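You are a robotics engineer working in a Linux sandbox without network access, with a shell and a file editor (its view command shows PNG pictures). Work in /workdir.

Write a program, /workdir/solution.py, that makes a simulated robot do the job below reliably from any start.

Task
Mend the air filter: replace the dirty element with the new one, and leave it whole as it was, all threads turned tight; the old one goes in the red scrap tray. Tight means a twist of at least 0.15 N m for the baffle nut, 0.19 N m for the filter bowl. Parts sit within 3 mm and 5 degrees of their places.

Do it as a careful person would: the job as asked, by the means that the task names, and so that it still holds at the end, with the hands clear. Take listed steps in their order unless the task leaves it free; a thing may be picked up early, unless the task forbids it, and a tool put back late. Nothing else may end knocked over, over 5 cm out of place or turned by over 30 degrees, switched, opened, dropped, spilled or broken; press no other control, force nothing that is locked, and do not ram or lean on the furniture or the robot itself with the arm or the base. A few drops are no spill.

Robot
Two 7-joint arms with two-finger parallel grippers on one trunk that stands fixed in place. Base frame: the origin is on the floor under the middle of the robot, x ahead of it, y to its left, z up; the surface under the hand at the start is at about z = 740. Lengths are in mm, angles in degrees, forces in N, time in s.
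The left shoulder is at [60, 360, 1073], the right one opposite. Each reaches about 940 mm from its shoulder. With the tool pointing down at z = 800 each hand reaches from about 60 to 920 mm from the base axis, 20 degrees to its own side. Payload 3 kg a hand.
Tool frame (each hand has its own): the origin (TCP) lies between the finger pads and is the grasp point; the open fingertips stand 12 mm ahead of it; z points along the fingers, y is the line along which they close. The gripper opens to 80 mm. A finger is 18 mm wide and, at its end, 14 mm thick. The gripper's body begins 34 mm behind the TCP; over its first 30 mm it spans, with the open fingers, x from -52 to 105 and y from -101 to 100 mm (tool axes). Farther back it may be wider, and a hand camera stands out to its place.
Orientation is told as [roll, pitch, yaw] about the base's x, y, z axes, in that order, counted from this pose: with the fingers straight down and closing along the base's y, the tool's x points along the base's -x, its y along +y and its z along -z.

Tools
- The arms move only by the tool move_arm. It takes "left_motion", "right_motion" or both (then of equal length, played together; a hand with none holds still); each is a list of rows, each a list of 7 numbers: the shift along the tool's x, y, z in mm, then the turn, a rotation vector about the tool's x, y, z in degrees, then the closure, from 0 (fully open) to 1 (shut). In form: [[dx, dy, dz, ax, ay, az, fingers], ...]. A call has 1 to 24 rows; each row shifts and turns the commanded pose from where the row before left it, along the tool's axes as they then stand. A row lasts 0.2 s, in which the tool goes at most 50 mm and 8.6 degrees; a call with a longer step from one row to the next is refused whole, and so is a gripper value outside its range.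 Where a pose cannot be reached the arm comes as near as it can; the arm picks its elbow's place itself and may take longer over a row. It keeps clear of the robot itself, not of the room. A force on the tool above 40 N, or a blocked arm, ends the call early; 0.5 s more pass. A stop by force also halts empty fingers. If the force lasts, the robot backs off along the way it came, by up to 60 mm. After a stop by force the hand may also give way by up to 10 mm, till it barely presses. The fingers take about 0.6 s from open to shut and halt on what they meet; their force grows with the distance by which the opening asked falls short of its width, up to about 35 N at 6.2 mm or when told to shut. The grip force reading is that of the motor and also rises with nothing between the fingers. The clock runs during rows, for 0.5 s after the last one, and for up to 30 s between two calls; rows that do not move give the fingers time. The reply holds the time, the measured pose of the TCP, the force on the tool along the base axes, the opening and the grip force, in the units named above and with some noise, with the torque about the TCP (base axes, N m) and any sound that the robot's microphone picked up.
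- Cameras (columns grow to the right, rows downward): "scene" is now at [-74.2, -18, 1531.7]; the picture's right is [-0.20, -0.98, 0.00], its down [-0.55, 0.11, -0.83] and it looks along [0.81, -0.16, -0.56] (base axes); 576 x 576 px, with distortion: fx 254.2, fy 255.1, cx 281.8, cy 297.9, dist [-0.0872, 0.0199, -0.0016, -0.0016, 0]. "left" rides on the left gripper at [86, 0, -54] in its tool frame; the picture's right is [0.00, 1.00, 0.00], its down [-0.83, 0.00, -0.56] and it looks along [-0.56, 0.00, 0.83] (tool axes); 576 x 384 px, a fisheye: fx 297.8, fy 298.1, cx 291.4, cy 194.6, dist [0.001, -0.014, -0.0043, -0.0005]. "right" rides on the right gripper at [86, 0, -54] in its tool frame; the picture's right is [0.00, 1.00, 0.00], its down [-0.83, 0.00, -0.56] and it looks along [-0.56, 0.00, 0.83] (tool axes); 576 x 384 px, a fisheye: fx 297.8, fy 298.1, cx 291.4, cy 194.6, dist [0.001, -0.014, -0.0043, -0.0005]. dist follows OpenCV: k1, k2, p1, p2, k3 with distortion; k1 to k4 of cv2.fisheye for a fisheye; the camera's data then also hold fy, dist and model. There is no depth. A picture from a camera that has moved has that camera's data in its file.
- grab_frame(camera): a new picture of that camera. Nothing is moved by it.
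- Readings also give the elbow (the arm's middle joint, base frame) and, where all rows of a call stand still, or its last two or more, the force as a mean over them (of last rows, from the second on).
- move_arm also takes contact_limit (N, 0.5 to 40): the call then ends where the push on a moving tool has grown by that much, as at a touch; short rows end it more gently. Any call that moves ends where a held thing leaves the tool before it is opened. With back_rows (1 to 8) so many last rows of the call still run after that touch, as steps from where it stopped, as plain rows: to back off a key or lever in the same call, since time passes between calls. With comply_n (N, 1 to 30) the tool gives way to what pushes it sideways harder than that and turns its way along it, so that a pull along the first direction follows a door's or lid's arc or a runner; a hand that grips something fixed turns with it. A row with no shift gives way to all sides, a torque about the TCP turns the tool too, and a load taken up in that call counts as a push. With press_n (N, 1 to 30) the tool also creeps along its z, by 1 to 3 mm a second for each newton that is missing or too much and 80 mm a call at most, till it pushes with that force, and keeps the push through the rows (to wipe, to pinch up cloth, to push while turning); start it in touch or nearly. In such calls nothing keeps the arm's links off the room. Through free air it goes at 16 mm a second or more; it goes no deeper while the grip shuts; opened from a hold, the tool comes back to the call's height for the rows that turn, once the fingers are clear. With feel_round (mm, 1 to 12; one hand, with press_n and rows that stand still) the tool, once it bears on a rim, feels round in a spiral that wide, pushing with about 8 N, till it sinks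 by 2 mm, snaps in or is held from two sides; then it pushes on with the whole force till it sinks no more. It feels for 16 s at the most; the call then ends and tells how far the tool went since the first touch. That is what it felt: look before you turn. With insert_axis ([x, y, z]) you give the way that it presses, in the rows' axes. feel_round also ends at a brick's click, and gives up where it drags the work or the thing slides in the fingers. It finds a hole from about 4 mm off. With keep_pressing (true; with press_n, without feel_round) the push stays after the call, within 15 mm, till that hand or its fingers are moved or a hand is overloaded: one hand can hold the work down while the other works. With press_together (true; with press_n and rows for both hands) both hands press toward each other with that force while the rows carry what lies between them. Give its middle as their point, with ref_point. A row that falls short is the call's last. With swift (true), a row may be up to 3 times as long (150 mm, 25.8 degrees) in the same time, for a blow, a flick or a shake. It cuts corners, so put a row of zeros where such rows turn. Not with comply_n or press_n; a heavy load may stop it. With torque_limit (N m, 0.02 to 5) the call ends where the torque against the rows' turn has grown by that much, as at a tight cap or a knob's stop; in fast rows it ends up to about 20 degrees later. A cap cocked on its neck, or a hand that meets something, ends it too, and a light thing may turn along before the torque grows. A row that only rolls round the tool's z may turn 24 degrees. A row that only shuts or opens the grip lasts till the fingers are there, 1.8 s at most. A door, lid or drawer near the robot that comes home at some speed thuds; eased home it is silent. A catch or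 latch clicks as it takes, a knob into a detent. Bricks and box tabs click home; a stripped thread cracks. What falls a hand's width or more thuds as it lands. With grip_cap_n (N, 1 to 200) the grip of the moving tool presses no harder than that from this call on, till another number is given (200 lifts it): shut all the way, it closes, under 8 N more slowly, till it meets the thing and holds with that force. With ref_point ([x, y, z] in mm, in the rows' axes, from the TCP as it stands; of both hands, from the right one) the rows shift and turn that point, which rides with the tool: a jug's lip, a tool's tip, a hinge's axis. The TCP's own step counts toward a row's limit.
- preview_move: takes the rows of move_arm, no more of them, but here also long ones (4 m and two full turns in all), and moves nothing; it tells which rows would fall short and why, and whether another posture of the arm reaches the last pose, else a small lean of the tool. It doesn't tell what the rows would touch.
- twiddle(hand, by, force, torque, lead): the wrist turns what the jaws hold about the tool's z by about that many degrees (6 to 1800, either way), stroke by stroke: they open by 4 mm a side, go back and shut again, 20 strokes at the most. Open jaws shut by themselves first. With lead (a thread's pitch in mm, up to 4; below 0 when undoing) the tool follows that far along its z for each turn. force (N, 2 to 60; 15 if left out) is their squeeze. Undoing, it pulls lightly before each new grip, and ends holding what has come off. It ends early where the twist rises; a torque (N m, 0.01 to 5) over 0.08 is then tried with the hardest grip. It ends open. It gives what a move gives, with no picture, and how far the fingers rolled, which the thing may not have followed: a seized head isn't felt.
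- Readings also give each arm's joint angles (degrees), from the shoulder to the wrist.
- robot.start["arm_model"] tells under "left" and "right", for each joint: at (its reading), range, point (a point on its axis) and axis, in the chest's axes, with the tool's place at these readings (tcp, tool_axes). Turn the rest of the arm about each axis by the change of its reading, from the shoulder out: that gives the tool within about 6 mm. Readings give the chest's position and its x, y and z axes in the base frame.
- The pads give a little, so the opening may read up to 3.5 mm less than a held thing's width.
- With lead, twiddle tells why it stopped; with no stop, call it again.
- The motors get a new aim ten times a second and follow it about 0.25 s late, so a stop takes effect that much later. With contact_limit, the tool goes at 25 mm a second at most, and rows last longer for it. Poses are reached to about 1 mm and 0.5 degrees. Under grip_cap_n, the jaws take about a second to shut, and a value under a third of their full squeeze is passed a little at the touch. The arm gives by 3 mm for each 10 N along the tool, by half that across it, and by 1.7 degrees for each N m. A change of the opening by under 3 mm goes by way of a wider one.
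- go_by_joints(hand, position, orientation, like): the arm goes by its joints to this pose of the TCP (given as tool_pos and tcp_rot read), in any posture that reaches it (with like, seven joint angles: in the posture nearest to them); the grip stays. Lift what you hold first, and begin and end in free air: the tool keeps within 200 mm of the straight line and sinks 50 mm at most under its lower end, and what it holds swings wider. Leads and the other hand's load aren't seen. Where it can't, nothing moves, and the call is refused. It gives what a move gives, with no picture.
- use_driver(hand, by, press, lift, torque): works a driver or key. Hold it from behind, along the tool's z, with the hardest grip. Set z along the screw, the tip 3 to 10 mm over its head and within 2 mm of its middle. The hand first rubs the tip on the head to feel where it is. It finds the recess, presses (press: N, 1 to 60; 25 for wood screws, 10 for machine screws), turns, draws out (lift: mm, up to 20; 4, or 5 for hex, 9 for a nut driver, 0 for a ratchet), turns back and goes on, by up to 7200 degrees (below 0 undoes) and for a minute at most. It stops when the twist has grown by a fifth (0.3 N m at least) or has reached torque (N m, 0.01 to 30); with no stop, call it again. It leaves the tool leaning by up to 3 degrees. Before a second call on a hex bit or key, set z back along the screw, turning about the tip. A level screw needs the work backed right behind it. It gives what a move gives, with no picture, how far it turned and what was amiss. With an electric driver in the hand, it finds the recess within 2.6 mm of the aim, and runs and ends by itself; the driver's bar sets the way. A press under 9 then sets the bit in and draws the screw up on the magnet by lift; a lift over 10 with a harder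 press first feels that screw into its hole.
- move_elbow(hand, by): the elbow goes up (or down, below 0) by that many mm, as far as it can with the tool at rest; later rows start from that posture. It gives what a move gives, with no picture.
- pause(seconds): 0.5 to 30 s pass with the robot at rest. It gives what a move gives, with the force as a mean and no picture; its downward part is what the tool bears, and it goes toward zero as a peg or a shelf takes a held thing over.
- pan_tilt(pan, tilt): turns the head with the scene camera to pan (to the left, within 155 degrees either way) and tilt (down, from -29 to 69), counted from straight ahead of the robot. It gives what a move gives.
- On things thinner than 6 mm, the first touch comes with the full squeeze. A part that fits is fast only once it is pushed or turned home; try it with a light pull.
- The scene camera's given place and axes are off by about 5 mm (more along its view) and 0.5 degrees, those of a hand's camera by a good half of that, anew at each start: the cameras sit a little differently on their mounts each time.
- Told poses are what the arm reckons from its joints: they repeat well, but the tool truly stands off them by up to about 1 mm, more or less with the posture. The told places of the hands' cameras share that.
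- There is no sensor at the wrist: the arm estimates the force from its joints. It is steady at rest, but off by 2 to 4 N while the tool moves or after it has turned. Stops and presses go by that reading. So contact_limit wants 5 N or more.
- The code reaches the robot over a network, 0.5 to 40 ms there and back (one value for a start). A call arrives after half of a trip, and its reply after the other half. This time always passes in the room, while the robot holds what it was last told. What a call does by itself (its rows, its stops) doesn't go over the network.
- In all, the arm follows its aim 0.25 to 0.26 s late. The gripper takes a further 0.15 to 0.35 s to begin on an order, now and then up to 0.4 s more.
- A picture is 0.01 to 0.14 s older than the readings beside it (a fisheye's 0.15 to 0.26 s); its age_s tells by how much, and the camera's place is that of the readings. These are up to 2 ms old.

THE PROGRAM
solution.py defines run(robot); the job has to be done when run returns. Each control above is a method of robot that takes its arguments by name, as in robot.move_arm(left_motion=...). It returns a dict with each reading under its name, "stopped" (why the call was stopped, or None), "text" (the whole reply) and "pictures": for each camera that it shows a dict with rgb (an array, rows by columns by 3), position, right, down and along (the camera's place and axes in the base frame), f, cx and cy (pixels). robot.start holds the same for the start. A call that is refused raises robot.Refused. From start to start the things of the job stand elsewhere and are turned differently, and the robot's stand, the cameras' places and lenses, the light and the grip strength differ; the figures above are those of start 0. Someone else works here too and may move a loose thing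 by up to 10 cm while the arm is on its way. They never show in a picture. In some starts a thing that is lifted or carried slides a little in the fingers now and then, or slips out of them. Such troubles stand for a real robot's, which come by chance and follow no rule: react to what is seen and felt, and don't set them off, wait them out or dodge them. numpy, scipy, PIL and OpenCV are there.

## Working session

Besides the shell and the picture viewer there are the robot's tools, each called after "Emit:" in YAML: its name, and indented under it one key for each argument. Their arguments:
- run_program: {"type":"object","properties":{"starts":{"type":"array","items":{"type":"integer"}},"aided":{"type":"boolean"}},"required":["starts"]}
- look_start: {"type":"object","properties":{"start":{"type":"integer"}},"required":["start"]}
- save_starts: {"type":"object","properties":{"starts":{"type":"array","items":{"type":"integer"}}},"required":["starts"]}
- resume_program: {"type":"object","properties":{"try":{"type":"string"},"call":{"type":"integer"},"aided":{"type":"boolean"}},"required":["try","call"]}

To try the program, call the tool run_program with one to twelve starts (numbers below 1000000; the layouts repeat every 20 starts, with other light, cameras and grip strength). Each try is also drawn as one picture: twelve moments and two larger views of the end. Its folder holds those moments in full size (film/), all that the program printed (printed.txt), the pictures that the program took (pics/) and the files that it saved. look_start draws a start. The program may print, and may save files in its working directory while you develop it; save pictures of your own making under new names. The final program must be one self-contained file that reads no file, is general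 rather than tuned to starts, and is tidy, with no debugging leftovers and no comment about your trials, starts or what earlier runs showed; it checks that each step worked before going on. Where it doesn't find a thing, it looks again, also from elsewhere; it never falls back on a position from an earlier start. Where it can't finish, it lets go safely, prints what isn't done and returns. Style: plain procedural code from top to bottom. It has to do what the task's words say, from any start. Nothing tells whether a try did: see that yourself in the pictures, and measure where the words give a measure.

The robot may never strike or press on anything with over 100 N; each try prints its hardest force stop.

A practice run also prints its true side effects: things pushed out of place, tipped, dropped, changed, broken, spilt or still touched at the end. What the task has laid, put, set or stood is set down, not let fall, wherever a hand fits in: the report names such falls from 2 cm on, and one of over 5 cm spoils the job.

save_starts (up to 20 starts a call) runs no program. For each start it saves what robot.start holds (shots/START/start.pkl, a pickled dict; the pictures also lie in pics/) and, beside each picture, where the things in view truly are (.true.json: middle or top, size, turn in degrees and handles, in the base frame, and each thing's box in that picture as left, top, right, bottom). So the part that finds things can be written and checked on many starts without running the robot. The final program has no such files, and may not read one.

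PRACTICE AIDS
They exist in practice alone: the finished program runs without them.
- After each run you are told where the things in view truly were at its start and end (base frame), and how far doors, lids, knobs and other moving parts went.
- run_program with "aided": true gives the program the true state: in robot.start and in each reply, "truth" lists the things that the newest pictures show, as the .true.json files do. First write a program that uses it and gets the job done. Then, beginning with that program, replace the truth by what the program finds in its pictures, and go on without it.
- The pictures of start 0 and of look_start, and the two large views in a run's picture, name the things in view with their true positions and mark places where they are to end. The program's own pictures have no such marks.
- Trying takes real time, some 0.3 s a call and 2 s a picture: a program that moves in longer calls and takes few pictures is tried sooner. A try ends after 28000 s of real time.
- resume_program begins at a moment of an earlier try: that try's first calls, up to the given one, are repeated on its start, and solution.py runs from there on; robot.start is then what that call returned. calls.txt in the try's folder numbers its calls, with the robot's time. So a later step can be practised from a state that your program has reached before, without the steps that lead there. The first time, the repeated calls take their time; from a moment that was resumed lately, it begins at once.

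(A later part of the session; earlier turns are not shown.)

```bash
cd /workdir && cat parts/d_job.py
```

```text
# ---------------------------------------------------------------- finding things

def find_filter(job, pics):
    """Find the filter roughly in these pictures, adding views from above while they don't show it."""
    for xy in ([550, 0], [550, 150], [550, -150], [400, 0]):
        job.plate = spot_plate(pics) if len(pics) > 2 else None
        if job.plate is not None:
            return
        pics = pics + [look_from_above(job, np.array(xy))]
    raise RuntimeError("the filter is nowhere to be seen")


def calibrate(job):
    """Measure the filter's plate and how the hand's camera sits, from views all round the plate."""
    for _ in range(3):
        xy = within_reach(job.hand, job.plate)
        pics = [look_from_above(job, xy)]
        for yaw in (0, -90, -180):
            travel(job, xy, TRAVEL_HEIGHT + 15, yaw * SIDE[job.hand])
            pics.append(look(job))
        fit = fit_plate(pics, job.plate)
        if fit is not None:
            job.plate, job.mounts[job.hand] = fit[:3], fit[3:]
            job.views += pics
            return
        find_filter(job, pics)
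    raise RuntimeError("the filter's plate can't be measured")


def hover_over_filter(job, z):
    """Go over the filter and measure anew where its axis stands. True if nothing stopped the hand."""
    for _ in range(3):
        if not travel(job, job.plate, z):
            return False
        fit = fit_plate([look(job)], job.plate)
        if fit is None:
            find_filter(job, [])
            continue
        moved, job.plate = gap(fit, job.plate), fit[:3]
        if moved < 3:
            return True
    raise RuntimeError("the filter's plate can't be measured")


def tilts_of(job, name):
    return PARTS[name].tilts if name in job.fallen else [0]


def search(job, name):
    """Look for a thing from above: first where it was last, then all round the filter. True if it is found."""
    stands = list(job.plate[:2] + LOOKOUTS)
    if name in job.places:
        stands.insert(0, job.places[name][:2] - [20, 0])
    for xy in stands:
        if job.opening > 0:
            use_hand(job, xy)
        xy = within_reach(job.hand, xy - [0, 45 * SIDE[job.hand]])
        pics = [look_from_above(job, xy + [0, aside * SIDE[job.hand]]) for aside in (0, 90)]
        job.views += pics
        place = seen_in_both(*pics, name, job.plate, tilts_of(job, name))
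        if place is not None:
            job.places[name] = place
            return True
    return False


def find(job, name):
    if not (search(job, name) or search(job, name)):
        raise RuntimeError(f"the {name} is nowhere to be seen")


def is_in_tray(job, name):
    find(job, TRAY)
    return any(shows_in_tray(pic, name, job.places[TRAY]) for pic in job.views[-2:])


def seat_of(job, name):
    return upright(job.plate, PARTS[name].seat)


def grip_height(name, place):
    """The TCP's height for holding the part as it stands or lies at this place."""
    return BENCH + PARTS[name].width / 2 + 2 if place[3] else place[2] + PARTS[name].grip


def carry_height(name):
    return PARTS[name].carry + PARTS[name].grip


def crowding(job, name, place, yaw):
    """How near the hand, holding the part at this place, comes to the other things; 0 if they are well clear."""
    posts = [(job.plate[:2], 25, BENCH + 145), (job.plate[:2], 55, BENCH + 55)]
    posts += [(job.plate[:2] + spin(job.plate[2]) @ corner, 35, PLATE_TOP) for corner in CORNERS * (PLATE_HALF - 28)]
    posts += [(job.places[TRAY][:2], 75, BENCH + TRAY_HEIGHT)]
    posts += [(job.plate[:2] + [LEAFLET_BEHIND, y], 0, np.inf) for y in np.linspace(-LEAFLET_HALF, LEAFLET_HALF, 9)]
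    posts += [(at[:2], PARTS[other].width / 2, at[2] + PARTS[other].height)
              for other, at in job.places.items() if other not in (name, TRAY)]
    cost = 0
    for xy, radius, top in posts:
        local = (xy - place[:2]) @ spin(yaw)
        for ahead, length, width, underside in HAND_BOXES:
            if top + 8 > grip_height(name, place) + underside:
                room = (np.abs(local - [ahead, 0]) - [length, width]).max() - radius
                cost += max(0, 25 - room) ** 2
    return cost


def free_yaw(job, name, place):
    """The yaw that suits the part and leaves the hand most room, unlike those at which it was blocked there."""
    yaws = SIDE[job.hand] * np.arange(-120, 51, 10)
    if place[3]:
        yaws = SIDE[job.hand] * ((SIDE[job.hand] * place[4] + np.array([90, 270])) % 360 - 270)
    blocked = [yaw for at, yaw in job.blocked if gap(at, place) < 15]
    return min(yaws, key=lambda yaw: crowding(job, name, place, yaw) + 3 * abs(yaw)
               + 1e5 * sum(abs(yaw - other) < 40 for other in blocked))


def free_spot(job, name, room=150):
    """A bare place on the bench in front of the filter that both hands reach, well away from the other things."""
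    others = [at for other, at in job.places.items() if other != name] + [job.plate]
    spots = [xy for xy in job.plate[:2] + grid(-260, -139, -180, 181, 20).reshape(-1, 2)
             if all(reaches(hand, xy) for hand in SIDE)]
    spots.sort(key=lambda xy: 0.2 * gap(xy, job.plate) - min(room, *(gap(xy, at) for at in others)))
    for xy in spots:
        if any(is_bare(pic, xy) for pic in job.views):
            return upright(xy, BENCH)
    raise RuntimeError(f"there is no room on the bench for the {name}")


# ---------------------------------------------------------------- threads

def close_on(job, name, turns_out, way, squeeze=200):
    """Come down on a part in the filter, so many turns off its seat, and grip it. False if it isn't there."""
    part = PARTS[name]
    for _ in range(2):
        if hover_over_filter(job, TRAVEL_HEIGHT):
            if part.turns:
                roll_to(job, stroke_start(job, way))
            glide(job, job.plate, part.seat + part.height + 26)
            feel_down(job, job.plate, part.seat + part.grip + part.pitch * turns_out)
            set_fingers(job, 0, squeeze)
        if holds(job, name):
            return True
        let_go(job, name)
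    return False


def regrip(job, name, turns_out, way, squeeze=200):
    """Let go of a part in the filter, roll the wrist back for a stroke this way and grip it again."""
    part = PARTS[name]
    set_fingers(job, part.width + 16)
    roll_to(job, stroke_start(job, way))
    glide(job, job.plate, part.seat + part.grip + part.pitch * turns_out)
    set_fingers(job, 0, squeeze)
    if not holds(job, name):
        let_go(job, name)
        if not close_on(job, name, turns_out, way, squeeze):
            raise RuntimeError(f"the {name} can't be gripped")


def turn_part(job, name, angle, **options):
    """Turn the gripped part along its thread, leaning on it a little to steady the loose filter."""
    push = np.array([0, 0, 1.5, 0, 0, 0])
    play(job, [push, *twist_steps(angle, PARTS[name].pitch), -push], **options)


def comes_free(job):
    """Pull lightly at the gripped part."""
    return play(job, [[0, 0, -2, 0, 0, 0]] * 4, contact_limit=8)


def unscrew(job, name):
    """Undo the gripped part stroke by stroke, to just short of its thread's end."""
    total = PARTS[name].turns * 360 - 25
    strokes = int(total / STROKE) + 1
    for stroke in range(1, strokes + 1):
        turn_part(job, name, -total / strokes)
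        regrip(job, name, total / 360 * stroke / strokes, -1)


def draw_off(job, name):
    """Turn the gripped part back little by little under a light pull, until it rises off its thread."""
    part = PARTS[name]
    for _ in range(20):
        z = reading(job, "tool_pos")[2]
        play(job, [[0, 0, -3, 0, 0, 0], STILL, STILL, STILL])
        for _ in range(6):
            if reading(job, "tool_pos")[2] < z + 1.5:
                play(job, [*twist_steps(-15, part.pitch), STILL, STILL])
        if reading(job, "tool_pos")[2] > z + 1.5 and comes_free(job) or not holds(job, name):
            return
        regrip(job, name, part.turns - 0.3, -1)
    raise RuntimeError(f"the {name} doesn't come off")


def nudge(job, name):
    """Turn the gripped part on a little and let go. The twist that it bore is what the arm loses by that."""
    play(job, twist_steps(PARTS[name].nudge))
    torque = reading(job, "wrist_torque")[2]
    set_fingers(job, PARTS[name].width + 12)
    job.now = job.robot.pause(seconds=0.5)
    return torque - reading(job, "wrist_torque")[2]


def tighten(job, name):
    """Nudge the part on until it is tight in the mean of eight noisy readings, or twice far tighter than that."""
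    part, twists = PARTS[name], np.zeros(8)
    for margin in (0.03, 0.015, 0):
        regrip(job, name, 0, 1)
        for _ in range(int(STROKE / part.nudge)):
            twists = np.r_[twists[1:], nudge(job, name)]
            if twists.all() and twists.mean() > part.tight + margin or np.sum(twists > part.tight + 0.27) > 1:
                print(f"The {name} is tight, at about {twists[-4:].mean():.2f} N m.")
                return
            set_fingers(job, 0)
    raise RuntimeError(f"the {name} doesn't get tight")


def start_thread(job, name):
    """Set the held part on its thread and turn it in a little. True if it then resists a light pull."""
    for _ in range(3):
        if not (roll_to(job, stroke_start(job, 1) - 60) and seek_seat(job, name)):
            return False
        axis = np.r_[job.plate[:2] - reading(job, "tool_pos")[:2], 0] @ tool_axes(*tool_angles(job))
        turn_part(job, name, 150, ref_point=axis.tolist())
        if not comes_free(job):
            return holds(job, name)
    return False


def screw_on(job, name):
    """Start the held part on its thread, run it down and tighten it. False if the thread doesn't take."""
    part = PARTS[name]
    if not start_thread(job, name):
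        return False
    job.screwed.add(name)
    left = part.turns * 360 - 150
    strokes = int((left - 15) / STROKE) + 1
    angle = (left - 15) / strokes
    for stroke in range(strokes):
        regrip(job, name, (left - stroke * angle) / 360, 1, part.squeeze)
        turn_part(job, name, angle)
    tighten(job, name)
    return True


# ---------------------------------------------------------------- taking and putting

def grip_in_filter(job, name):
    """Grip a part that sits in the filter, and unscrew it if need be. False if it isn't there."""
    if not close_on(job, name, 0 if name in job.screwed else PARTS[name].turns, -1):
        return False
    if name in job.screwed:
        unscrew(job, name)
        job.screwed.remove(name)
    if PARTS[name].turns:
        draw_off(job, name)
    return True


def grip_on_bench(job, name):
    """Grip a free part, after a look from afar and, if it stands, one from close by. True if it is held."""
    part, place = PARTS[name], job.places[name]
    yaw = free_yaw(job, name, place)
    if not travel(job, place, max(TRAVEL_HEIGHT, place[2] + part.height + 130), yaw):
        return False
    far = look(job)
    seen = next((at for at in sightings(far, name, place[2], tilts_of(job, name)) if gap(at, place) < 12), None)
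    if seen is not None and not (name == NEW and place[3]):
        glide(job, place, place[2] + part.height + 45)
        seen = seen_in_both(far, look(job), name, job.plate, tilts_of(job, name))
    if seen is None or gap(seen, place) > 15:
        return False
    job.places[name] = seen
    yaw = free_yaw(job, name, seen) if seen[3] else yaw
    glide(job, seen, seen[2] + part.height + 35, yaw)
    if not feel_down(job, seen, grip_height(name, seen)):
        job.blocked.append((seen, yaw))
        if not seen[3] or reading(job, "tool_pos")[2] > grip_height(name, seen) + 12:
            return False
    set_fingers(job, 0)
    return holds(job, name)


def let_go(job, name):
    set_fingers(job, PARTS[name].width + 26)
    glide(job, reading(job, "tool_pos"), TRAVEL_HEIGHT, step=25)


def set_down(job, name, place, yaw):
    """Carry the held part to this place and lower it until it rests there. False if it doesn't get there."""
    z = grip_height(name, place)
    if not (travel(job, place, carry_height(name), yaw) and glide(job, place, z + 45)):
        return False
    feel_down(job, place, z - 6)
    if not holds(job, name) or reading(job, "tool_pos")[2] > z + SLIDE:
        return False
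    let_go(job, name)
    job.places[name] = place
    return True


def put_in_tray(job, name):
    """Stand the held part in the middle of the red tray, wherever that is by now. True if it is seen there."""
    for _ in range(3):
        tray = job.places[TRAY]
        if not (reaches(job.hand, tray) and travel(job, tray, carry_height(name))):
            return False
        for seen in sightings(look(job), TRAY, BENCH):
            if gap(seen, tray) < 25:
                job.places[TRAY], place = seen, upright(seen, TRAY_FLOOR)
                return set_down(job, name, place, free_yaw(job, name, place)) and is_in_tray(job, name)
        find(job, TRAY)
    return False


def seek_seat(job, name):
    """Lower the held part onto the filter, feeling round where it catches. True if it bears on its seat or thread."""
    part = PARTS[name]
    z = part.seat + part.grip + part.pitch * part.turns
    touched = not feel_down(job, job.plate, z - 8)
    for slack in (1.5, 2.5, SLIDE, SLIDE):
        if holds(job, name) and reading(job, "tool_pos")[2] > z + slack:
            play(job, [STILL, STILL], press_n=8, feel_round=4)
            touched = not feel_down(job, reading(job, "tool_pos"), z - 8)
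    return touched and holds(job, name) and reading(job, "tool_pos")[2] < z + slack


def put_in_filter(job, name):
    """Fit the held part into the filter and let go of it. False if it doesn't go in."""
    part = PARTS[name]
    if not (hover_over_filter(job, carry_height(name)) and holds(job, name)):
        return False
    if not (screw_on if part.turns else seek_seat)(job, name):
        return False
    let_go(job, name)
    job.places[name] = seat_of(job, name)
    return True


def put_on_bench(job, name):
    spot = free_spot(job, name)
    return set_down(job, name, spot, free_yaw(job, name, spot))


def lift(job, name):
    return glide(job, reading(job, "tool_pos"), carry_height(name), step=15) and holds(job, name)


def stand_up(job, name):
    """Lay the held, toppled part down with its top toward the robot, grip it aslant and tip it onto its foot."""
    part, (tilt, heading) = PARTS[name], job.places[name][3:]
    spot = free_spot(job, name, room=250) + [0, 0, 0, tilt, 0]
    backwards = np.cos(np.radians(tool_angles(job)[0] - heading)) < 0
    if not set_down(job, name, spot, -180 * SIDE[job.hand] * backwards):
        return
    xy = spot[:2] - [(part.tip_grip - part.height / 2) * np.sin(np.radians(tilt)), 0]
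    travel(job, xy, TRAVEL_HEIGHT)
    glide(job, xy, BENCH + 80, lean=-20)
    feel_down(job, xy, grip_height(name, spot) + 1, lean=-20)
    set_fingers(job, 0)
    if holds(job, name) and glide(job, xy, BENCH + part.tip_grip + 30, step=15):
        roll_to(job, -155 * SIDE[job.hand])
        glide(job, xy, BENCH + part.tip_grip + 30, lean=part.tip_lean)
        feel_down(job, xy, BENCH + 10, lean=part.tip_lean)
    set_fingers(job, 80)
    glide(job, xy, TRAVEL_HEIGHT, lean=tool_angles(job)[1], step=15)
    glide(job, xy, LOOK_HEIGHT)
    straighten_arm(job)


def bring(job, name, put):
    """Take the part from wherever it is and put it away, starting over when it has moved, slipped or jammed."""
    for _ in range(12):
        place = job.places[name]
        goal = {put_in_filter: job.plate, put_in_tray: job.places[TRAY], put_on_bench: place}[put]
        use_hand(job, place, goal)
        job.opening = min(80, PARTS[name].width + 30)
        if job.hand not in job.mounts:
            calibrate(job)
        if not (grip_in_filter if place[2] > PLATE_TOP else grip_on_bench)(job, name):
            let_go(job, name)
            find(job, name)
            continue
        if lift(job, name) and job.places[name][3]:
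            stand_up(job, name)
        elif holds(job, name) and reaches(job.hand, goal) and put(job, name):
            return
        if holds(job, name) and lift(job, name) and put_on_bench(job, name):
            continue
        if holds(job, name):
            raise RuntimeError(f"the {name} can't be set down")
        print(f"Looking where the {name} has got to.")
        let_go(job, name)
        job.fallen.add(name)
        job.places[name] = upright(reading(job, "tool_pos"), BENCH)
        if put is put_in_tray and is_in_tray(job, name):
            return
        if gap(job.places[name], job.plate) < 10 or not search(job, name):
            job.places[name] = seat_of(job, name)
    raise RuntimeError(f"the {name} keeps getting away")


# ---------------------------------------------------------------- the job

def survey(job):
    """Find the filter, the new element and the red tray."""
    pics = {camera: develop(pic) for camera, pic in job.now["pictures"].items()}
    job.views += pics.values()
    stand_aside(job)
    job.hand = "left"
    find_filter(job, job.views)
    for name in (BOWL, NUT, DIRTY):
        job.places[name] = seat_of(job, name)
    for name in (NEW, TRAY):
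        for hand in SIDE:
            for place in sightings(pics[hand], name, BENCH):
                if can_stand(job.plate, place):
                    job.places[name] = place
        find(job, name)


def give_up(job):
    """Lower whatever is held onto what is under it, and let go."""
    here = reading(job, "tool_pos")
    if job.opening == 0 and reading(job, "grip_width") > 3:
        feel_down(job, here, BENCH + 14)
    set_fingers(job, reading(job, "grip_width") + 26)


def run(robot):
    job = SimpleNamespace(robot=robot, now=robot.start, hand="right", opening=80, plate=None,
                          places={}, screwed={BOWL, NUT}, fallen=set(), mounts={}, views=[], blocked=[])
    steps = [("take off the filter bowl", BOWL, put_on_bench),
             ("take off the baffle nut", NUT, put_on_bench),
             ("put the dirty element in the red tray", DIRTY, put_in_tray),
             ("fit the new element", NEW, put_in_filter),
             ("screw the baffle nut tight", NUT, put_in_filter),
             ("screw the filter bowl tight", BOWL, put_in_filter)]
    try:
        survey(job)
        while steps:
            bring(job, *steps[0][1:])
            steps.pop(0)
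        print("The air filter is mended.")
    except (RuntimeError, robot.Refused) as reason:
        print(f"Stopped: {reason}. Not done: {'; '.join(step[0] for step in steps)}.")
        give_up(job)
    stand_aside(job)
```

```bash
cd /workdir && cat parts/b_vision.py; cat build.sh; cat clean.py; cat parts/dev.py
```

```text
# ---------------------------------------------------------------- pictures

def spin(yaw):
    """The matrix of a turn in the plane."""
    c, s = np.cos(np.radians(yaw)), np.sin(np.radians(yaw))
    return np.array([[c, -s], [s, c]])


def gap(a, b):
    """The level distance between two points."""
    return float(np.hypot(a[0] - b[0], a[1] - b[1]))


def at_height(xy, z):
    return np.concatenate([xy, np.full(xy.shape[:-1] + (1,), float(z))], -1)


def upright(xy, z):
    return np.r_[xy[:2], z, 0, 0]


def grid(x0, x1, y0, y1, step):
    return np.stack(np.mgrid[x0:x1:step, y0:y1:step], -1).astype(float)


def camera_axes(pic):
    return np.array([pic["right"], pic["down"], pic["along"]])


def project(pic, points):
    """The pixels at which points of the base frame show."""
    x, y, z = np.moveaxis((points - pic["position"]) @ camera_axes(pic).T, -1, 0)
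    k = pic["dist"]
    if pic["model"] == "fisheye":
        r = np.hypot(x, y) + 1e-9
        t = np.minimum(np.arctan2(r, z), 1.4)
        scale = t * np.polyval([*k[::-1], 1], t * t) / r
    else:
        z = np.maximum(z, 1.0)
        scale = np.polyval([k[4], k[1], k[0], 1], np.minimum((x * x + y * y) / z ** 2, 4)) / z
    return np.stack([pic["f"] * x * scale + pic["cx"], pic["fy"] * y * scale + pic["cy"]], -1)


def on_level(pic, pixels, z):
    """Where a hand camera's lines of sight through these pixels come down to the height z."""
    xy = (pixels - [pic["cx"], pic["cy"]]) / [pic["f"], pic["fy"]]
    t = r = np.linalg.norm(xy, axis=-1, keepdims=True) + 1e-9
    for _ in range(8):
        t = r / np.polyval([*pic["dist"][::-1], 1], t * t)
    rays = np.concatenate([xy / r * np.sin(t), np.cos(t)], -1) @ camera_axes(pic)
    return pic["position"] + rays * ((z - pic["position"][2]) / np.minimum(rays[..., 2], -0.01))[..., None]


def remount(pic, mount):
    """The picture with its camera shifted (mount[:3]) and turned (mount[3:]) in its own axes."""
    axes = camera_axes(pic)
    right, down, along = Rotation.from_rotvec(mount[3:], degrees=True).as_matrix() @ axes
    return dict(pic, position=pic["position"] + mount[:3] @ axes, right=right, down=down, along=along)


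def tones_at(pic, points):
    """The picture's tones at a table of points; NaN where they are out of view."""
    pixels = project(pic, points).astype(np.float32)
    return cv2.remap(pic["tone"], pixels[..., 0], pixels[..., 1], cv2.INTER_LINEAR, borderValue=(np.nan,) * 3)


def develop(pic):
    """Add the tone: the log of each pixel's colour over the bench's, which is free of light and colour cast."""
    light = np.log(cv2.GaussianBlur(pic["rgb"].astype(np.float32), (0, 0), 0.6) + 4)
    pic = dict(pic, position=np.array(pic["position"], float), tone=light)
    seen = tones_at(pic, at_height(grid(300, 800, -500, 500, 10), BENCH)).reshape(-1, 3)
    seen = seen[np.isfinite(seen[:, 0])]
    seen = seen[np.argsort(seen.sum(1))]
    return dict(pic, tone=light - np.median(seen[int(0.45 * len(seen)):int(0.85 * len(seen))], 0))


def is_green(tone, least):
    r, g, b = np.moveaxis(tone, -1, 0)
    return (g < -0.3) & (g - r > least) & (np.abs(b - g) < 0.15)


def spot_plate(pics):
    """The rough x, y and yaw of the filter's green plate, or None."""
    points = at_height(grid(300, 950, -450, 450, 4), PLATE_TOP)
    views = [tones_at(pic, points) for pic in pics]
    count = np.maximum(sum(view[..., 1] > -2.5 for view in views), 1)
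    green = sum(is_green(view, 0.1) for view in views) / count
    light = sum(view.min(-1) > -0.3 for view in views) / count
    best, plate = 0.25, None
    for yaw in range(-90, 90, 10):
        outside = (np.abs(grid(-120, 121, -120, 121, 4) @ spin(yaw)) - PLATE_HALF).max(-1)
        border, around = (outside > -20) & (outside < 0), (outside > 2) & (outside < 22)
        score = cv2.filter2D(green, -1, border / border.sum()) * cv2.filter2D(light, -1, around / around.sum())
        if score.max() > best:
            best, plate = score.max(), np.array([*points.reshape(-1, 3)[score.argmax(), :2], yaw])
    return plate


def plate_edges(pic, plate, within):
    """Points of the plate's outline near where it is expected: rows of column, row, height, axis, sign."""
    edges = []
    across = np.arange(-within - 4, within + 4.01, 0.25)
    for axis, sign in ((0, -1), (0, 1), (1, -1), (1, 1)):
        outward, along = spin(plate[2])[:, axis] * sign, spin(plate[2])[:, 1 - axis]
        z = PLATE_UNDERSIDE if (pic["position"][:2] - plate[:2]) @ outward > PLATE_HALF[axis] else PLATE_TOP
        steps = np.arange(8 - PLATE_HALF[1 - axis], PLATE_HALF[1 - axis] - 7, 4)
        lines = at_height(plate[:2] + steps[:, None, None] * along + (PLATE_HALF[axis] + across)[:, None] * outward, z)
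        for line, tone in zip(lines, tones_at(pic, lines)):
            if np.isfinite(tone).all():
                grey = tone.mean(1)
                i = 16 + ndimage.gaussian_filter1d(np.exp(grey), 3, order=1)[16:-16].argmax()
                if is_green(tone[i - 16:i - 8].mean(0), 0.05) and grey[i + 12] > max(-0.6, grey[i - 12] + 0.2):
                    edges.append([*project(pic, line[i]), z, axis, sign])
    return np.array(edges).reshape(-1, 5)


def edge_misses(guess, pics, edges, play):
    """How far the edge points lie off the guessed plate (guess[:3]), seen with the guessed mount (guess[3:])."""
    misses = [guess[3:] / play]
    for pic, points in zip(pics, edges):
        seen = on_level(remount(pic, guess[3:]), points[:, :2], points[:, 2])
        local = (seen[:, :2] - guess[:2]) @ spin(guess[2])
        axis = points[:, 3].astype(int)
        misses.append(local[np.arange(len(axis)), axis] * points[:, 4] - PLATE_HALF[axis])
    return np.concatenate(misses)


def fit_plate(pics, plate):
    """The plate's exact x, y and yaw, followed by the camera's mount error (from several views), or None."""
    guess = np.r_[plate, np.zeros(6)]
    play = np.array([4, 4, 5, 0.4, 0.4, 0.4]) * (1 if len(pics) > 1 else 0.001)
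    for within in (14, 4):
        edges = [plate_edges(remount(pic, guess[3:]), guess[:3], within) for pic in pics]
        fit = least_squares(edge_misses, guess, args=(pics, edges, play), loss="soft_l1", f_scale=0.5)
        guess = fit.x
    axes = np.concatenate(edges)[np.abs(fit.fun[6:]) < 1, 3]
    return guess if min(np.sum(axes == 0), np.sum(axes == 1)) >= 15 * len(pics) else None


def likeness(tone, name, tilt=0):
    """Over 1 where a tone has the thing's telling colour; upright, the new element is told by its dark bore."""
    r, g, b = np.moveaxis(tone, -1, 0)
    if name == BOWL:
        return np.minimum((b - r) / 0.28, (b - g) / 0.15)
    if name == NUT:
        return -g / 0.55
    if name == DIRTY:
        return (r - g) / 0.15 * (g - b > 0.5 * (r - g))
    if name == TRAY:
        return (r - g) / 0.3
    if tilt:
        white = np.clip(128 + 150 * cv2.GaussianBlur(b + 2 * (b - r), (0, 0), 1), 0, 255)
        return (white - cv2.medianBlur(white.astype(np.uint8), 81)) / 13
    return (cv2.morphologyEx(g, cv2.MORPH_CLOSE, np.ones((31, 31))) - g) / 0.33


def shape_of(name, tilt):
    """Points round what tells the thing, as it rests with its top tipped so far toward the robot."""
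    if name == TRAY:
        return np.concatenate([at_height(CORNERS * TRAY_HALF, z) for z in (0, TRAY_HEIGHT)])
    part = PARTS[name]
    if name == NEW and not tilt:
        return at_height(part.bore * WAYS, part.height)
    shape = np.concatenate([at_height(radius * WAYS, z - part.height / 2) for radius, z in part.rings])
    shape = Rotation.from_euler("y", -tilt, degrees=True).apply(shape)
    shape[:, 2] -= shape[:, 2].min()
    return shape[shape[:, 2] > 0.7 * part.width] if name == NEW else shape


def outline_misses(guess, pic, shape, level, extents):
    """How far a shape at the guessed x, y and yaw stands out of a blob all round, less the blur, in pixels."""
    points = np.c_[guess[:2] + shape[:, :2] @ spin(guess[2]).T, level + shape[:, 2]]
    misses = (project(pic, points) @ WAYS.T).max(0) - extents
    return misses - np.clip(np.median(misses), -0.5, 1.5)


def match_blobs(pic, mask, shape, level):
    """The x, y, yaw and misfit of each blob of the mask that has the outline of this shape on this level."""
    matches = []
    size = np.ptp(shape, axis=0).max()
    for contour in cv2.findContours(mask.astype(np.uint8), cv2.RETR_LIST, cv2.CHAIN_APPROX_NONE)[0]:
        is_cut = np.any((contour == 0) | (contour + 1 == mask.shape[::-1]))
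        if is_cut or cv2.contourArea(contour, oriented=True) > -5:
            continue
        middle = on_level(pic, contour[:, 0].mean(0), level + shape[:, 2].mean())
        allowed = 0.7 + 0.03 * size * pic["f"] / np.linalg.norm(middle - pic["position"])
        guess, data = np.r_[middle[:2], 0], (pic, shape, level, (contour[:, 0] @ WAYS.T).max(0))
        if gap(middle, pic["position"]) < 500 and abs(outline_misses(guess, *data).mean()) < 3 * allowed:
            guess[2] = min(range(0, 180, 5), key=lambda yaw: outline_misses(np.r_[guess[:2], yaw], *data).std())
            fit = least_squares(outline_misses, guess, args=data, loss="soft_l1", max_nfev=30)
            if np.percentile(np.abs(fit.fun), 80) < allowed:
                matches.append(np.r_[fit.x, fit.cost])
    return matches


def looks_right(pic, name, place):
    """Whether the rest of the part shows as well: the bowl's glass and dark drain, the new element's pale body."""
    xy, (level, tilt, heading) = place[:2], place[2:]
    if name == BOWL and tilt:
        body, drain = (tones_at(pic, at_height(xy + spin(heading) @ [x, 0] + grid(-9, 10, -9, 10, 3), level + 23))
                       for x in (0, PARTS[BOWL].height / 2 - PARTS[BOWL].drain))
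        glassy = (body[..., 1] > -0.5) & (body[..., 2] - body[..., 0] > 0.025)
        return glassy.mean() > 0.6 and drain.max(-1).min() < -0.55
    if name == NEW:
        face = tones_at(pic, at_height(xy + 9 * WAYS[None], level + (ELEMENT.width - 3 if tilt else ELEMENT.height)))
        ground = tones_at(pic, at_height(xy + np.array([35 * WAYS, 50 * WAYS]), level))
        plain = (ground.min(-1) > -0.5) & (np.ptp(ground, axis=-1) < 0.2)
        return face.min() > -0.6 and np.ptp(face[..., 1]) < (0.5 if tilt else 0.25) and plain.mean() > 0.5
    return True


def sightings(pic, name, level, tilts=(0,)):
    """The places on this level where the picture shows something like this thing, at one of these tilts."""
    matches, places = [], []
    for tilt in tilts:
        like, shape = likeness(pic["tone"], name, tilt), shape_of(name, tilt)
        matches += [(misfit, x, y, level, abs(tilt), yaw + 180 * (tilt < 0))
                    for least in (1, 1.4, 1.9) for x, y, yaw, misfit in match_blobs(pic, like > least, shape, level)]
    for _, *place in sorted(matches):
        if all(gap(place, at) > 8 for at in places) and looks_right(pic, name, np.array(place)):
            places.append(np.array(place))
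    return places


def can_stand(plate, place):
    """Whether a thing can stand there: not far aside or on the leaflet, and at the plate's height only on it."""
    ahead, aside = place[:2] - plate[:2]
    on_plate = np.all(np.abs((place[:2] - plate[:2]) @ spin(plate[2])) < PLATE_HALF)
    on_leaflet = ahead > LEAFLET_BEHIND - 30 and abs(aside) < LEAFLET_HALF
    return abs(place[1]) < SIDEWAYS and on_plate == (place[2] == PLATE_TOP) and not on_leaflet


def seen_in_both(first, second, name, plate, tilts):
    """The place at which two pictures from different points agree on the thing, or None."""
    best, place = 3, None
    for level, doubt in ((BENCH, 0), (TRAY_FLOOR, 0.6), (PLATE_TOP, 0.6)):
        firsts = [at for at in sightings(first, name, level, tilts) if can_stand(plate, at)] if doubt < best else []
        for at in sightings(second, name, level, tilts) if firsts else []:
            miss = doubt + min(gap(at, other) for other in firsts)
            if miss < best:
                best, place = miss, at
    return place


def shows_in_tray(pic, name, tray):
    """Whether the picture shows the part in the tray that stands at this place, upright or not."""
    tone = tones_at(pic, at_height(tray[:2] + grid(-50, 51, -60, 61, 1) @ spin(tray[4]).T, TRAY_FLOOR + 13))
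    return np.sum(likeness(tone, name) > 1) > 0.5 * PARTS[name].width ** 2


def is_bare(pic, xy):
    """Whether the picture shows nothing but bench round this point."""
    tone = tones_at(pic, at_height(xy + grid(-45, 46, -45, 46, 3), BENCH))
    return bool(np.abs(tone).max() < 0.35 and np.ptp(tone.mean(-1)) < 0.25)


#!/bin/bash
# build.sh [dev [testfile]]
cd /workdir; cat parts/[a-d]_*.py > solution.py; cp solution.py clean.py
if [ "$1" = dev ]; then cat parts/dev.py >> solution.py; [ -n "$2" ] && cat $2 >> solution.py; fi
python -m py_compile solution.py
"""Replace the air filter's element.

The bowl and the baffle nut are unscrewed and stood on the bench, the dirty
element goes into the red tray, the new one onto the stud, and nut and bowl are
screwed tight again. Lengths are in mm, angles in degrees. A thing's place is
the x, y and z of the point under its middle (base frame), then its tilt and,
if it has toppled, the direction from its top to its foot.
"""
from types import SimpleNamespace

import cv2
import numpy as np
from scipy import ndimage
from scipy.optimize import least_squares
from scipy.spatial.transform import Rotation

BENCH = 740.0
TRAY_FLOOR = BENCH + 5
PLATE_UNDERSIDE = BENCH + 3
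PLATE_TOP = BENCH + 13
TRAVEL_HEIGHT = BENCH + 175     # an empty hand clears the whole filter
LOOK_HEIGHT = BENCH + 290       # an empty hand clears the leaflet
PLATE_HALF = np.array([55.0, 70.0])
TRAY_HALF = np.array([55.0, 65.0])
TRAY_HEIGHT = 25.0
LEAFLET_BEHIND = 150            # the leaflet stands about so far behind the filter
LEAFLET_HALF = 240

SIDE = {"left": 1, "right": -1}
REACH = 765.0                   # from the shoulder, level, with the tool down
SIDEWAYS = 520.0                # a hand goes no farther to its own side, clear of the walls
ACROSS = 210.0                  # and no farther to the other side, clear of the idle hand
WRIST_MIDDLE = -45.0            # the middle of the last joint's range
STROKE = 280.0                  # how far the wrist rolls in one go, at most
SLIDE = 25.0                    # how far a held part may have slid down in the fingers
CAMERA_TO_TCP = np.array([0.0, 41.0, 93.0])     # in a hand camera's own axes

# The hand as boxes: the middle's offset ahead, half length, half width, underside's height over the TCP.
HAND_BOXES = [(0, 12, 48, -12), (0, 35, 101, 34), (-60, 45, 35, 34)]

# Where a hand goes to look round, from the filter.
LOOKOUTS = np.array([[-110, 200], [-110, -200], [-230, 0], [20, 330], [20, -330], [0, 0], [-280, 300], [-280, -300]])

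BOWL, NUT, DIRTY, NEW, TRAY = "filter bowl", "baffle nut", "dirty element", "new element", "red tray"

# Heights over the part's foot: grip is where it is held, tip_grip where it is held to be stood up.
# Heights of its foot: seat in the filter, carry clear of everything even if it slides in the fingers.
< truncated lines 309-877 >
...job, name, angle, **options):
    """Turn the gripped part along its thread, leaning on it a little to steady the loose filter."""
    push = np.array([0, 0, 1.5, 0, 0, 0])
    play(job, [push, *twist_steps(angle, PARTS[name].pitch), -push], **options)


def comes_free(job):
    """Pull lightly at the gripped part."""
    return play(job, [[0, 0, -2, 0, 0, 0]] * 4, contact_limit=8)


def unscrew(job, name):
    """Undo the gripped part stroke by stroke, to just short of its thread's end."""
    total = PARTS[name].turns * 360 - 25
    strokes = int(total / STROKE) + 1
    for stroke in range(1, strokes + 1):
        turn_part(job, name, -total / strokes)
        regrip(job, name, total / 360 * stroke / strokes, -1)


def draw_off(job, name):
    """Turn the gripped part back little by little under a light pull, until it rises off its thread."""
    part = PARTS[name]
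    for _ in range(20):
        z = reading(job, "tool_pos")[2]
        play(job, [[0, 0, -3, 0, 0, 0], STILL, STILL, STILL])
        for _ in range(6):
            if reading(job, "tool_pos")[2] < z + 1.5:
                play(job, [*twist_steps(-15, part.pitch), STILL, STILL])
        if reading(job, "tool_pos")[2] > z + 1.5 and comes_free(job) or not holds(job, name):
            return
        regrip(job, name, part.turns - 0.3, -1)
    raise RuntimeError(f"the {name} doesn't come off")


def nudge(job, name):
    """Turn the gripped part on a little and let go. The twist that it bore is what the arm loses by that."""
    play(job, twist_steps(PARTS[name].nudge))
    torque = reading(job, "wrist_torque")[2]
    set_fingers(job, PARTS[name].width + 12)
    job.now = job.robot.pause(seconds=0.5)
    return torque - reading(job, "wrist_torque")[2]


def tighten(job, name):
    """Nudge the part on until it is tight in the mean of eight noisy readings, or twice far tighter than that."""
    part, twists = PARTS[name], np.zeros(8)
    for margin in (0.03, 0.015, 0):
        regrip(job, name, 0, 1)
        for _ in range(int(STROKE / part.nudge)):
            twists = np.r_[twists[1:], nudge(job, name)]
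            if twists.all() and twists.mean() > part.tight + margin or np.sum(twists > part.tight + 0.27) > 1:
                print(f"The {name} is tight, at about {twists[-4:].mean():.2f} N m.")
                return
            set_fingers(job, 0)
    raise RuntimeError(f"the {name} doesn't get tight")


def start_thread(job, name):
    """Set the held part on its thread and turn it in a little. True if it then resists a light pull."""
    for _ in range(3):
        if not (roll_to(job, stroke_start(job, 1) - 60) and seek_seat(job, name)):
            return False
        axis = np.r_[job.plate[:2] - reading(job, "tool_pos")[:2], 0] @ tool_axes(*tool_angles(job))
        turn_part(job, name, 150, ref_point=axis.tolist())
        if not comes_free(job):
            return holds(job, name)
    return False


def screw_on(job, name):
    """Start the held part on its thread, run it down and tighten it. False if the thread doesn't take."""
    part = PARTS[name]
    if not start_thread(job, name):
        return False
    job.screwed.add(name)
    left = part.turns * 360 - 150
    strokes = int((left - 15) / STROKE) + 1
    angle = (left - 15) / strokes
    for stroke in range(strokes):
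        regrip(job, name, (left - stroke * angle) / 360, 1, part.squeeze)
        turn_part(job, name, angle)
    tighten(job, name)
    return True


# ---------------------------------------------------------------- taking and putting

def grip_in_filter(job, name):
    """Grip a part that sits in the filter, and unscrew it if need be. False if it isn't there."""
    if not close_on(job, name, 0 if name in job.screwed else PARTS[name].turns, -1):
        return False
    if name in job.screwed:
        unscrew(job, name)
        job.screwed.remove(name)
    if PARTS[name].turns:
        draw_off(job, name)
    return True


def grip_on_bench(job, name):
    """Grip a free part, after a look from afar and, if it stands, one from close by. True if it is held."""
    part, place = PARTS[name], job.places[name]
    yaw = free_yaw(job, name, place)
    if not travel(job, place, max(TRAVEL_HEIGHT, place[2] + part.height + 130), yaw):
        return False
    far = look(job)
    seen = next((at for at in sightings(far, name, place[2], tilts_of(job, name)) if gap(at, place) < 12), None)
    if seen is not None and not (name == NEW and place[3]):
        glide(job, place, place[2] + part.height + 45)
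        seen = seen_in_both(far, look(job), name, job.plate, tilts_of(job, name))
    if seen is None or gap(seen, place) > 15:
        return False
    job.places[name] = seen
    yaw = free_yaw(job, name, seen) if seen[3] else yaw
    glide(job, seen, seen[2] + part.height + 35, yaw)
    if not feel_down(job, seen, grip_height(name, seen)):
        job.blocked.append((seen, yaw))
        if not seen[3] or reading(job, "tool_pos")[2] > grip_height(name, seen) + 12:
            return False
    set_fingers(job, 0)
    return holds(job, name)


def let_go(job, name):
    set_fingers(job, PARTS[name].width + 26)
    glide(job, reading(job, "tool_pos"), TRAVEL_HEIGHT, step=25)


def set_down(job, name, place, yaw):
    """Carry the held part to this place and lower it until it rests there. False if it doesn't get there."""
    z = grip_height(name, place)
    if not (travel(job, place, carry_height(name), yaw) and glide(job, place, z + 45)):
        return False
    feel_down(job, place, z - 6)
    if not holds(job, name) or reading(job, "tool_pos")[2] > z + SLIDE:
        return False
    let_go(job, name)
    job.places[name] = place
    return True


def put_in_tray(job, name):
    """Stand the held part in the middle of the red tray, wherever that is by now. True if it is seen there."""
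    for _ in range(3):
        tray = job.places[TRAY]
        if not (reaches(job.hand, tray) and travel(job, tray, carry_height(name))):
            return False
        for seen in sightings(look(job), TRAY, BENCH):
            if gap(seen, tray) < 25:
                job.places[TRAY], place = seen, upright(seen, TRAY_FLOOR)
                return set_down(job, name, place, free_yaw(job, name, place)) and is_in_tray(job, name)
        find(job, TRAY)
    return False


def seek_seat(job, name):
    """Lower the held part onto the filter, feeling round where it catches. True if it bears on its seat or thread."""
    part = PARTS[name]
    z = part.seat + part.grip + part.pitch * part.turns
    touched = not feel_down(job, job.plate, z - 8)
    for slack in (1.5, 2.5, SLIDE, SLIDE):
        if holds(job, name) and reading(job, "tool_pos")[2] > z + slack:
            play(job, [STILL, STILL], press_n=8, feel_round=4)
            touched = not feel_down(job, reading(job, "tool_pos"), z - 8)
    return touched and holds(job, name) and reading(job, "tool_pos")[2] < z + slack


def put_in_filter(job, name):
    """Fit the held part into the filter and let go of it. False if it doesn't go in."""
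    part = PARTS[name]
    if not (hover_over_filter(job, carry_height(name)) and holds(job, name)):
        return False
    if not (screw_on if part.turns else seek_seat)(job, name):
        return False
    let_go(job, name)
    job.places[name] = seat_of(job, name)
    return True


def put_on_bench(job, name):
    spot = free_spot(job, name)
    return set_down(job, name, spot, free_yaw(job, name, spot))


def lift(job, name):
    return glide(job, reading(job, "tool_pos"), carry_height(name), step=15) and holds(job, name)


def stand_up(job, name):
    """Lay the held, toppled part down with its top toward the robot, grip it aslant and tip it onto its foot."""
    part, (tilt, heading) = PARTS[name], job.places[name][3:]
    spot = free_spot(job, name, room=250) + [0, 0, 0, tilt, 0]
    backwards = np.cos(np.radians(tool_angles(job)[0] - heading)) < 0
    if not set_down(job, name, spot, -180 * SIDE[job.hand] * backwards):
        return
    xy = spot[:2] - [(part.tip_grip - part.height / 2) * np.sin(np.radians(tilt)), 0]
    travel(job, xy, TRAVEL_HEIGHT)
    glide(job, xy, BENCH + 80, lean=-20)
    feel_down(job, xy, grip_height(name, spot) + 1, lean=-20)
    set_fingers(job, 0)
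    if holds(job, name) and glide(job, xy, BENCH + part.tip_grip + 30, step=15):
        roll_to(job, -155 * SIDE[job.hand])
        glide(job, xy, BENCH + part.tip_grip + 30, lean=part.tip_lean)
        feel_down(job, xy, BENCH + 10, lean=part.tip_lean)
    set_fingers(job, 80)
    glide(job, xy, TRAVEL_HEIGHT, lean=tool_angles(job)[1], step=15)
    glide(job, xy, LOOK_HEIGHT)
    straighten_arm(job)


def bring(job, name, put):
    """Take the part from wherever it is and put it away, starting over when it has moved, slipped or jammed."""
    for _ in range(12):
        place = job.places[name]
        goal = {put_in_filter: job.plate, put_in_tray: job.places[TRAY], put_on_bench: place}[put]
        use_hand(job, place, goal)
        job.opening = min(80, PARTS[name].width + 30)
        if job.hand not in job.mounts:
            calibrate(job)
        if not (grip_in_filter if place[2] > PLATE_TOP else grip_on_bench)(job, name):
            let_go(job, name)
            find(job, name)
            continue
        if lift(job, name) and job.places[name][3]:
            stand_up(job, name)
        elif holds(job, name) and reaches(job.hand, goal) and put(job, name):
            return
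        if holds(job, name) and lift(job, name) and put_on_bench(job, name):
            continue
        if holds(job, name):
            raise RuntimeError(f"the {name} can't be set down")
        print(f"Looking where the {name} has got to.")
        let_go(job, name)
        job.fallen.add(name)
        job.places[name] = upright(reading(job, "tool_pos"), BENCH)
        if put is put_in_tray and is_in_tray(job, name):
            return
        if gap(job.places[name], job.plate) < 10 or not search(job, name):
            job.places[name] = seat_of(job, name)
    raise RuntimeError(f"the {name} keeps getting away")


# ---------------------------------------------------------------- the job

def survey(job):
    """Find the filter, the new element and the red tray."""
    pics = {camera: develop(pic) for camera, pic in job.now["pictures"].items()}
    job.views += pics.values()
    stand_aside(job)
    job.hand = "left"
    find_filter(job, job.views)
    for name in (BOWL, NUT, DIRTY):
        job.places[name] = seat_of(job, name)
    for name in (NEW, TRAY):
        for hand in SIDE:
            for place in sightings(pics[hand], name, BENCH):
                if can_stand(job.plate, place):
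                    job.places[name] = place
        find(job, name)


def give_up(job):
    """Lower whatever is held onto what is under it, and let go."""
    here = reading(job, "tool_pos")
    if job.opening == 0 and reading(job, "grip_width") > 3:
        feel_down(job, here, BENCH + 14)
    set_fingers(job, reading(job, "grip_width") + 26)


def run(robot):
    job = SimpleNamespace(robot=robot, now=robot.start, hand="right", opening=80, plate=None,
                          places={}, screwed={BOWL, NUT}, fallen=set(), mounts={}, views=[], blocked=[])
    steps = [("take off the filter bowl", BOWL, put_on_bench),
             ("take off the baffle nut", NUT, put_on_bench),
             ("put the dirty element in the red tray", DIRTY, put_in_tray),
             ("fit the new element", NEW, put_in_filter),
             ("screw the baffle nut tight", NUT, put_in_filter),
             ("screw the filter bowl tight", BOWL, put_in_filter)]
    try:
        survey(job)
        while steps:
            bring(job, *steps[0][1:])
            steps.pop(0)
        print("The air filter is mended.")
    except (RuntimeError, robot.Refused) as reason:
        print(f"Stopped: {reason}. Not done: {'; '.join(step[0] for step in steps)}.")
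        give_up(job)
    stand_aside(job)


# ======== practice-only logging ========
import sys, pickle, traceback
np.set_printoptions(suppress=True)
_D = dict(n=0, watch=None, f=None, T={})
def _tru(r):
    t = r.get('truth') or []
    if isinstance(t, dict): t = t.get('things', t)
    return {x['name']: x for x in t if 'centre' in x}
def _log(*a):
    if _D['f'] is None: _D['f'] = open('log.txt', 'w')
    print(*a, file=_D['f'], flush=True)
class _Spy:
    def __init__(s, robot): s._r = robot; s.start = robot.start; s.Refused = robot.Refused
    def __getattr__(s, k):
        def call(**kw):
            names, job, name = [], None, None
            f = sys._getframe(1)
            while f is not None and f.f_code.co_name not in ('run', '_test'):
                if f.f_code.co_name not in ('play', '<listcomp>', 'bring'): names.append(f.f_code.co_name)
                job = f.f_locals.get('job', job); name = f.f_locals.get('name', name); f = f.f_back
            if job is not None and (k == 'grab_frame' or 'set_fingers' in names or 'lift' in names or 'feel_down' in names):
                pickle.dump({a: b for a, b in vars(job).items() if a not in ('robot', 'now', 'views')}, open(f"job_{_D['n']:03d}.pkl", 'wb'))
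            r = getattr(s._r, k)(**kw); _D['n'] += 1
            T = _tru(r)
            for n, x in T.items():
                o = _D['T'].get(n)
                if o and 'shirt' not in n and (n != name or job.opening > 0 and 'set_fingers' not in names) and np.linalg.norm(np.subtract(o['centre'], x['centre'])) > 3: _log('   MOVED', n, o['centre'], x['centre'])
            _D['T'].update(T)
            if k == 'grab_frame':
                pickle.dump({'pic': r['pictures'][kw['camera']], 'truth': T, 'cam': kw['camera'], 'mount': job and job.mounts.get(job.hand), 'name': name, 'tcp': job and reading(job, 'tool_pos')},
                            open(f"snap_{_D['n']:03d}_{names[1] if len(names) > 1 else ''}_{(name or '')[:3]}.pkl", 'wb'))
                _log(_D['n'], 'pic', '<'.join(names), job and job.plate is not None and job.plate.round(1), job and job.places.get(name, np.zeros(0)).round(1))
            elif job is not None and k != 'pause':
                h = job.hand
                extra = [l[:_D.get('cut', 70)] for l in r['text'].split('\n') if not l.startswith(('left_', 'right_', 'chest', 'head', 'clock', 'truth', 'stops so')) and 'joints allow' not in l]
                x = T.get(name); hd = T.get('filter head')
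                _log(_D['n'], r['clock'], h[0], '<'.join(names[:3]), r[h + '_tool_pos'], r[h + '_tcp_rot'], 'F', r[h + '_wrist_force'], 'Tz', r[h + '_wrist_torque'][2], 'w', r[h + '_grip_width'], 'j7', r[h + '_joint angles'][6],
                     x and (name[:3], *[int(a) for a in x['centre']], int(x['yaw']), x['tilt']) or '', hd and (*[int(a) for a in hd['centre'][:2]], int(hd['yaw'])) or '', extra or '')
            return r
        return call
_run = run
def run(robot):
    (globals().get('_test') or _run)(_Spy(robot))
```

```bash
cd /workdir && cat ed.py body.txt mkresume.py ev.py tq.py lg.sh
```

```text
def sub(f,a,b):
    s=open(f).read(); assert s.count(a)==1,(f,a,s.count(a)); open(f,'w').write(s.replace(a,b))
def between(f,a,b,new):
    s=open(f).read(); i=s.index(a); j=s.index(b,i) if b else len(s); open(f,'w').write(s[:i]+new+s[j:])
H,V,M,J='parts/a_head.py','parts/b_vision.py','parts/c_motion.py','parts/d_job.py'
    name = BOWL
    def state():
        t, h = _D['T'][name], _D['T']['filter head']
        return f"[{np.subtract(t['centre'], h['centre']).astype(int)} t{t['tilt']} r{round((t['yaw'] - h['yaw'] + 180) % 360 - 180)} h{int(h['yaw'])} {reading(job, 'tool_pos')[2]} T{reading(job, 'wrist_torque')[2]}]"
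    job.opening = 0; play(job, [STILL])
    for lean in (4, 7, 11):
        spot = upright(job.plate[:2] + [-160, -60], BENCH)
        set_down(job, name, spot, 0)
        job.opening = 78
        glide(job, spot, 870, lean=lean); feel_down(job, spot, 804, lean=lean); set_fingers(job, 0)
        glide(job, spot, 830, lean=lean, step=5); lift(job, name); out = [state()]
        hover_over_filter(job, carry_height(name))
        ok = start_thread(job, name); out += [ok, state()]
        if ok:
            regrip(job, name, 1.6, 1, 13); turn_part(job, name, 200); out.append(state())
            regrip(job, name, 1, -1); turn_part(job, name, -270); regrip(job, name, 1.8, -1); out.append(state())
            draw_off(job, name); out.append(state())
        lift(job, name)
        print(lean, *out)
# mkresume.py RUN CALL STEP [body-file]: harness that goes on from the job state saved at or before that call
import sys,glob,base64,subprocess
run,call,step=sys.argv[1],int(sys.argv[2]),int(sys.argv[3])
f=min(glob.glob(f'runs/{run}*/job_*.pkl'),key=lambda f:abs(int(f[-7:-4])-call))
body=open(sys.argv[4]).read() if len(sys.argv)>4 else f'''
    for name, put in [(BOWL, put_on_bench), (NUT, put_on_bench), (DIRTY, put_in_tray), (NEW, put_in_filter), (NUT, put_in_filter), (BOWL, put_in_filter)][{step}:]:
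        bring(job, name, put)
    stand_aside(job)
'''
open('parts/test.py','w').write(f'''def _test(robot):
    import base64
    job = SimpleNamespace(robot=robot, now=robot.start, views=[], **pickle.loads(base64.b64decode({base64.b64encode(open(f,'rb').read())})))
    job.fallen = getattr(job, 'fallen', set()); job.places = {{k: np.r_[v, 0, 0][:5] for k, v in job.places.items()}}
    job.views.append(develop(robot._r.grab_frame(camera='scene')['pictures']['scene']))
{body}''')
print(f); subprocess.run('./build.sh dev parts/test.py',shell=True)
# ev.py RUNPREFIX : the notable events of each run
import sys,glob,re
for d in sorted(glob.glob(f'runs/{sys.argv[1]}*')):
    L=open(d+'/log.txt').read().split('\n'); print('==',d); head=None; out=[]; n='0'; hand=''
    for l in L:
        w=l.split()
        if not w: continue
        if w[0]=='MOVED':
            if not any(k in l for k in ('825.0]','851.0]','826.0]')): out.append(f"{n}:MOVED {w[1][:3]}{w[2][:2]} {re.sub(r'[.]0| ','',' '.join(w[3:]))}")
            continue
        n=w[0]
        if w[1]=='pic':
            if 'search' in w[2] and not (out and out[-1].endswith('search')): out.append(f'{n}:search')
            elif 'search' in w[2]: out[-1]=out[-1][:-6]+'+search'
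            continue
        if w[2]!=hand and 'set_fingers' in l: hand=w[2]; out.append(f'{n}:HAND {hand}')
        m=re.search(r"\((\d+), (-?\d+), (-?\d+)\)",l); p=re.search(r"\('(...)', ([^)]*)\)",l); part=p and (p[1]+' '+p[2].replace(' ',''))
        if m:
            h=[int(a) for a in m.groups()]
            if head is None or max(abs(a-b) for a,b in zip(h,head))>2: out.append(f'{n}:head {h} {w[3][:18]}'); head=h
        if 'held thing' in l: out.append(f'{n}:SLIP {w[3][6:22]} {part}')
        elif 'heard' in l: out.append(f"{n}:{re.search('heard[a-z: ]*',l)[0]} {w[3][:22]} {part}")
        elif 'since the first' in l: out.append(f"{n}:feel {p and p[1]} {re.search(r'touch: (.[^]]*.)',l)[1]}")
        elif 'stopped' in l and not any(k in w[3] for k in ('set_down','seek_seat','start_thread')): out.append(f'{n}:STOP {w[3][:40]} {part}')
        elif 'comes_free<start' in l and 'stopped' not in l: out.append(f'{n}:NOTHREAD {part}')
        if 'fall' in l or 'short' in l: out.append(f'{n}:SHORT {w[3][:30]}')
    print(' | '.join(out))
import re,glob,sys
for d in sorted(glob.glob(f'runs/{sys.argv[1]}*')):
    A=open(d+'/log.txt').read().split('\n')
    out=[];y0={}
    for i,l in enumerate(A):
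        y=re.search(r"\('(...)', \d+, -?\d+, \d+, (-?\d+)",l)
        if not y: continue
        if 'seek_seat' in l: y0[y[1]]=int(y[2])
        if l.split()[3].startswith('nudge') and i+1<len(A):
            t=lambda l:float(re.search(r'Tz (\S+)',l)[1])
            out.append(f"{y[1][0]}{(y0[y[1]]-int(y[2])+180)%360-180}:{100*(t(l)-t(A[i+1])):.0f}")
    print(d[9:],' '.join(out))
#!/bin/bash
# lg.sh RUN FROM TO [width]
awk -v a=$2 -v b=$3 '{ if ($1+0>0) n=$1; if (n>=a && n<=b) print }' runs/$1*/log.txt | sed -e 's/, /,/g; s/stopped in row/STOP/; s/ (\(left\|right\) hand)//; s/the force on the tool changed by as muc[h]*/touch/; s/glide<//; s/grip_in_filter/gif/; s/put_in_filter/pif/; s/grip_on_bench/gob/; s/hover_over_filter/hover/; s/look_from_above/lfa/; s/set_fingers/fing/' | cut -c1-${4:-190}
```

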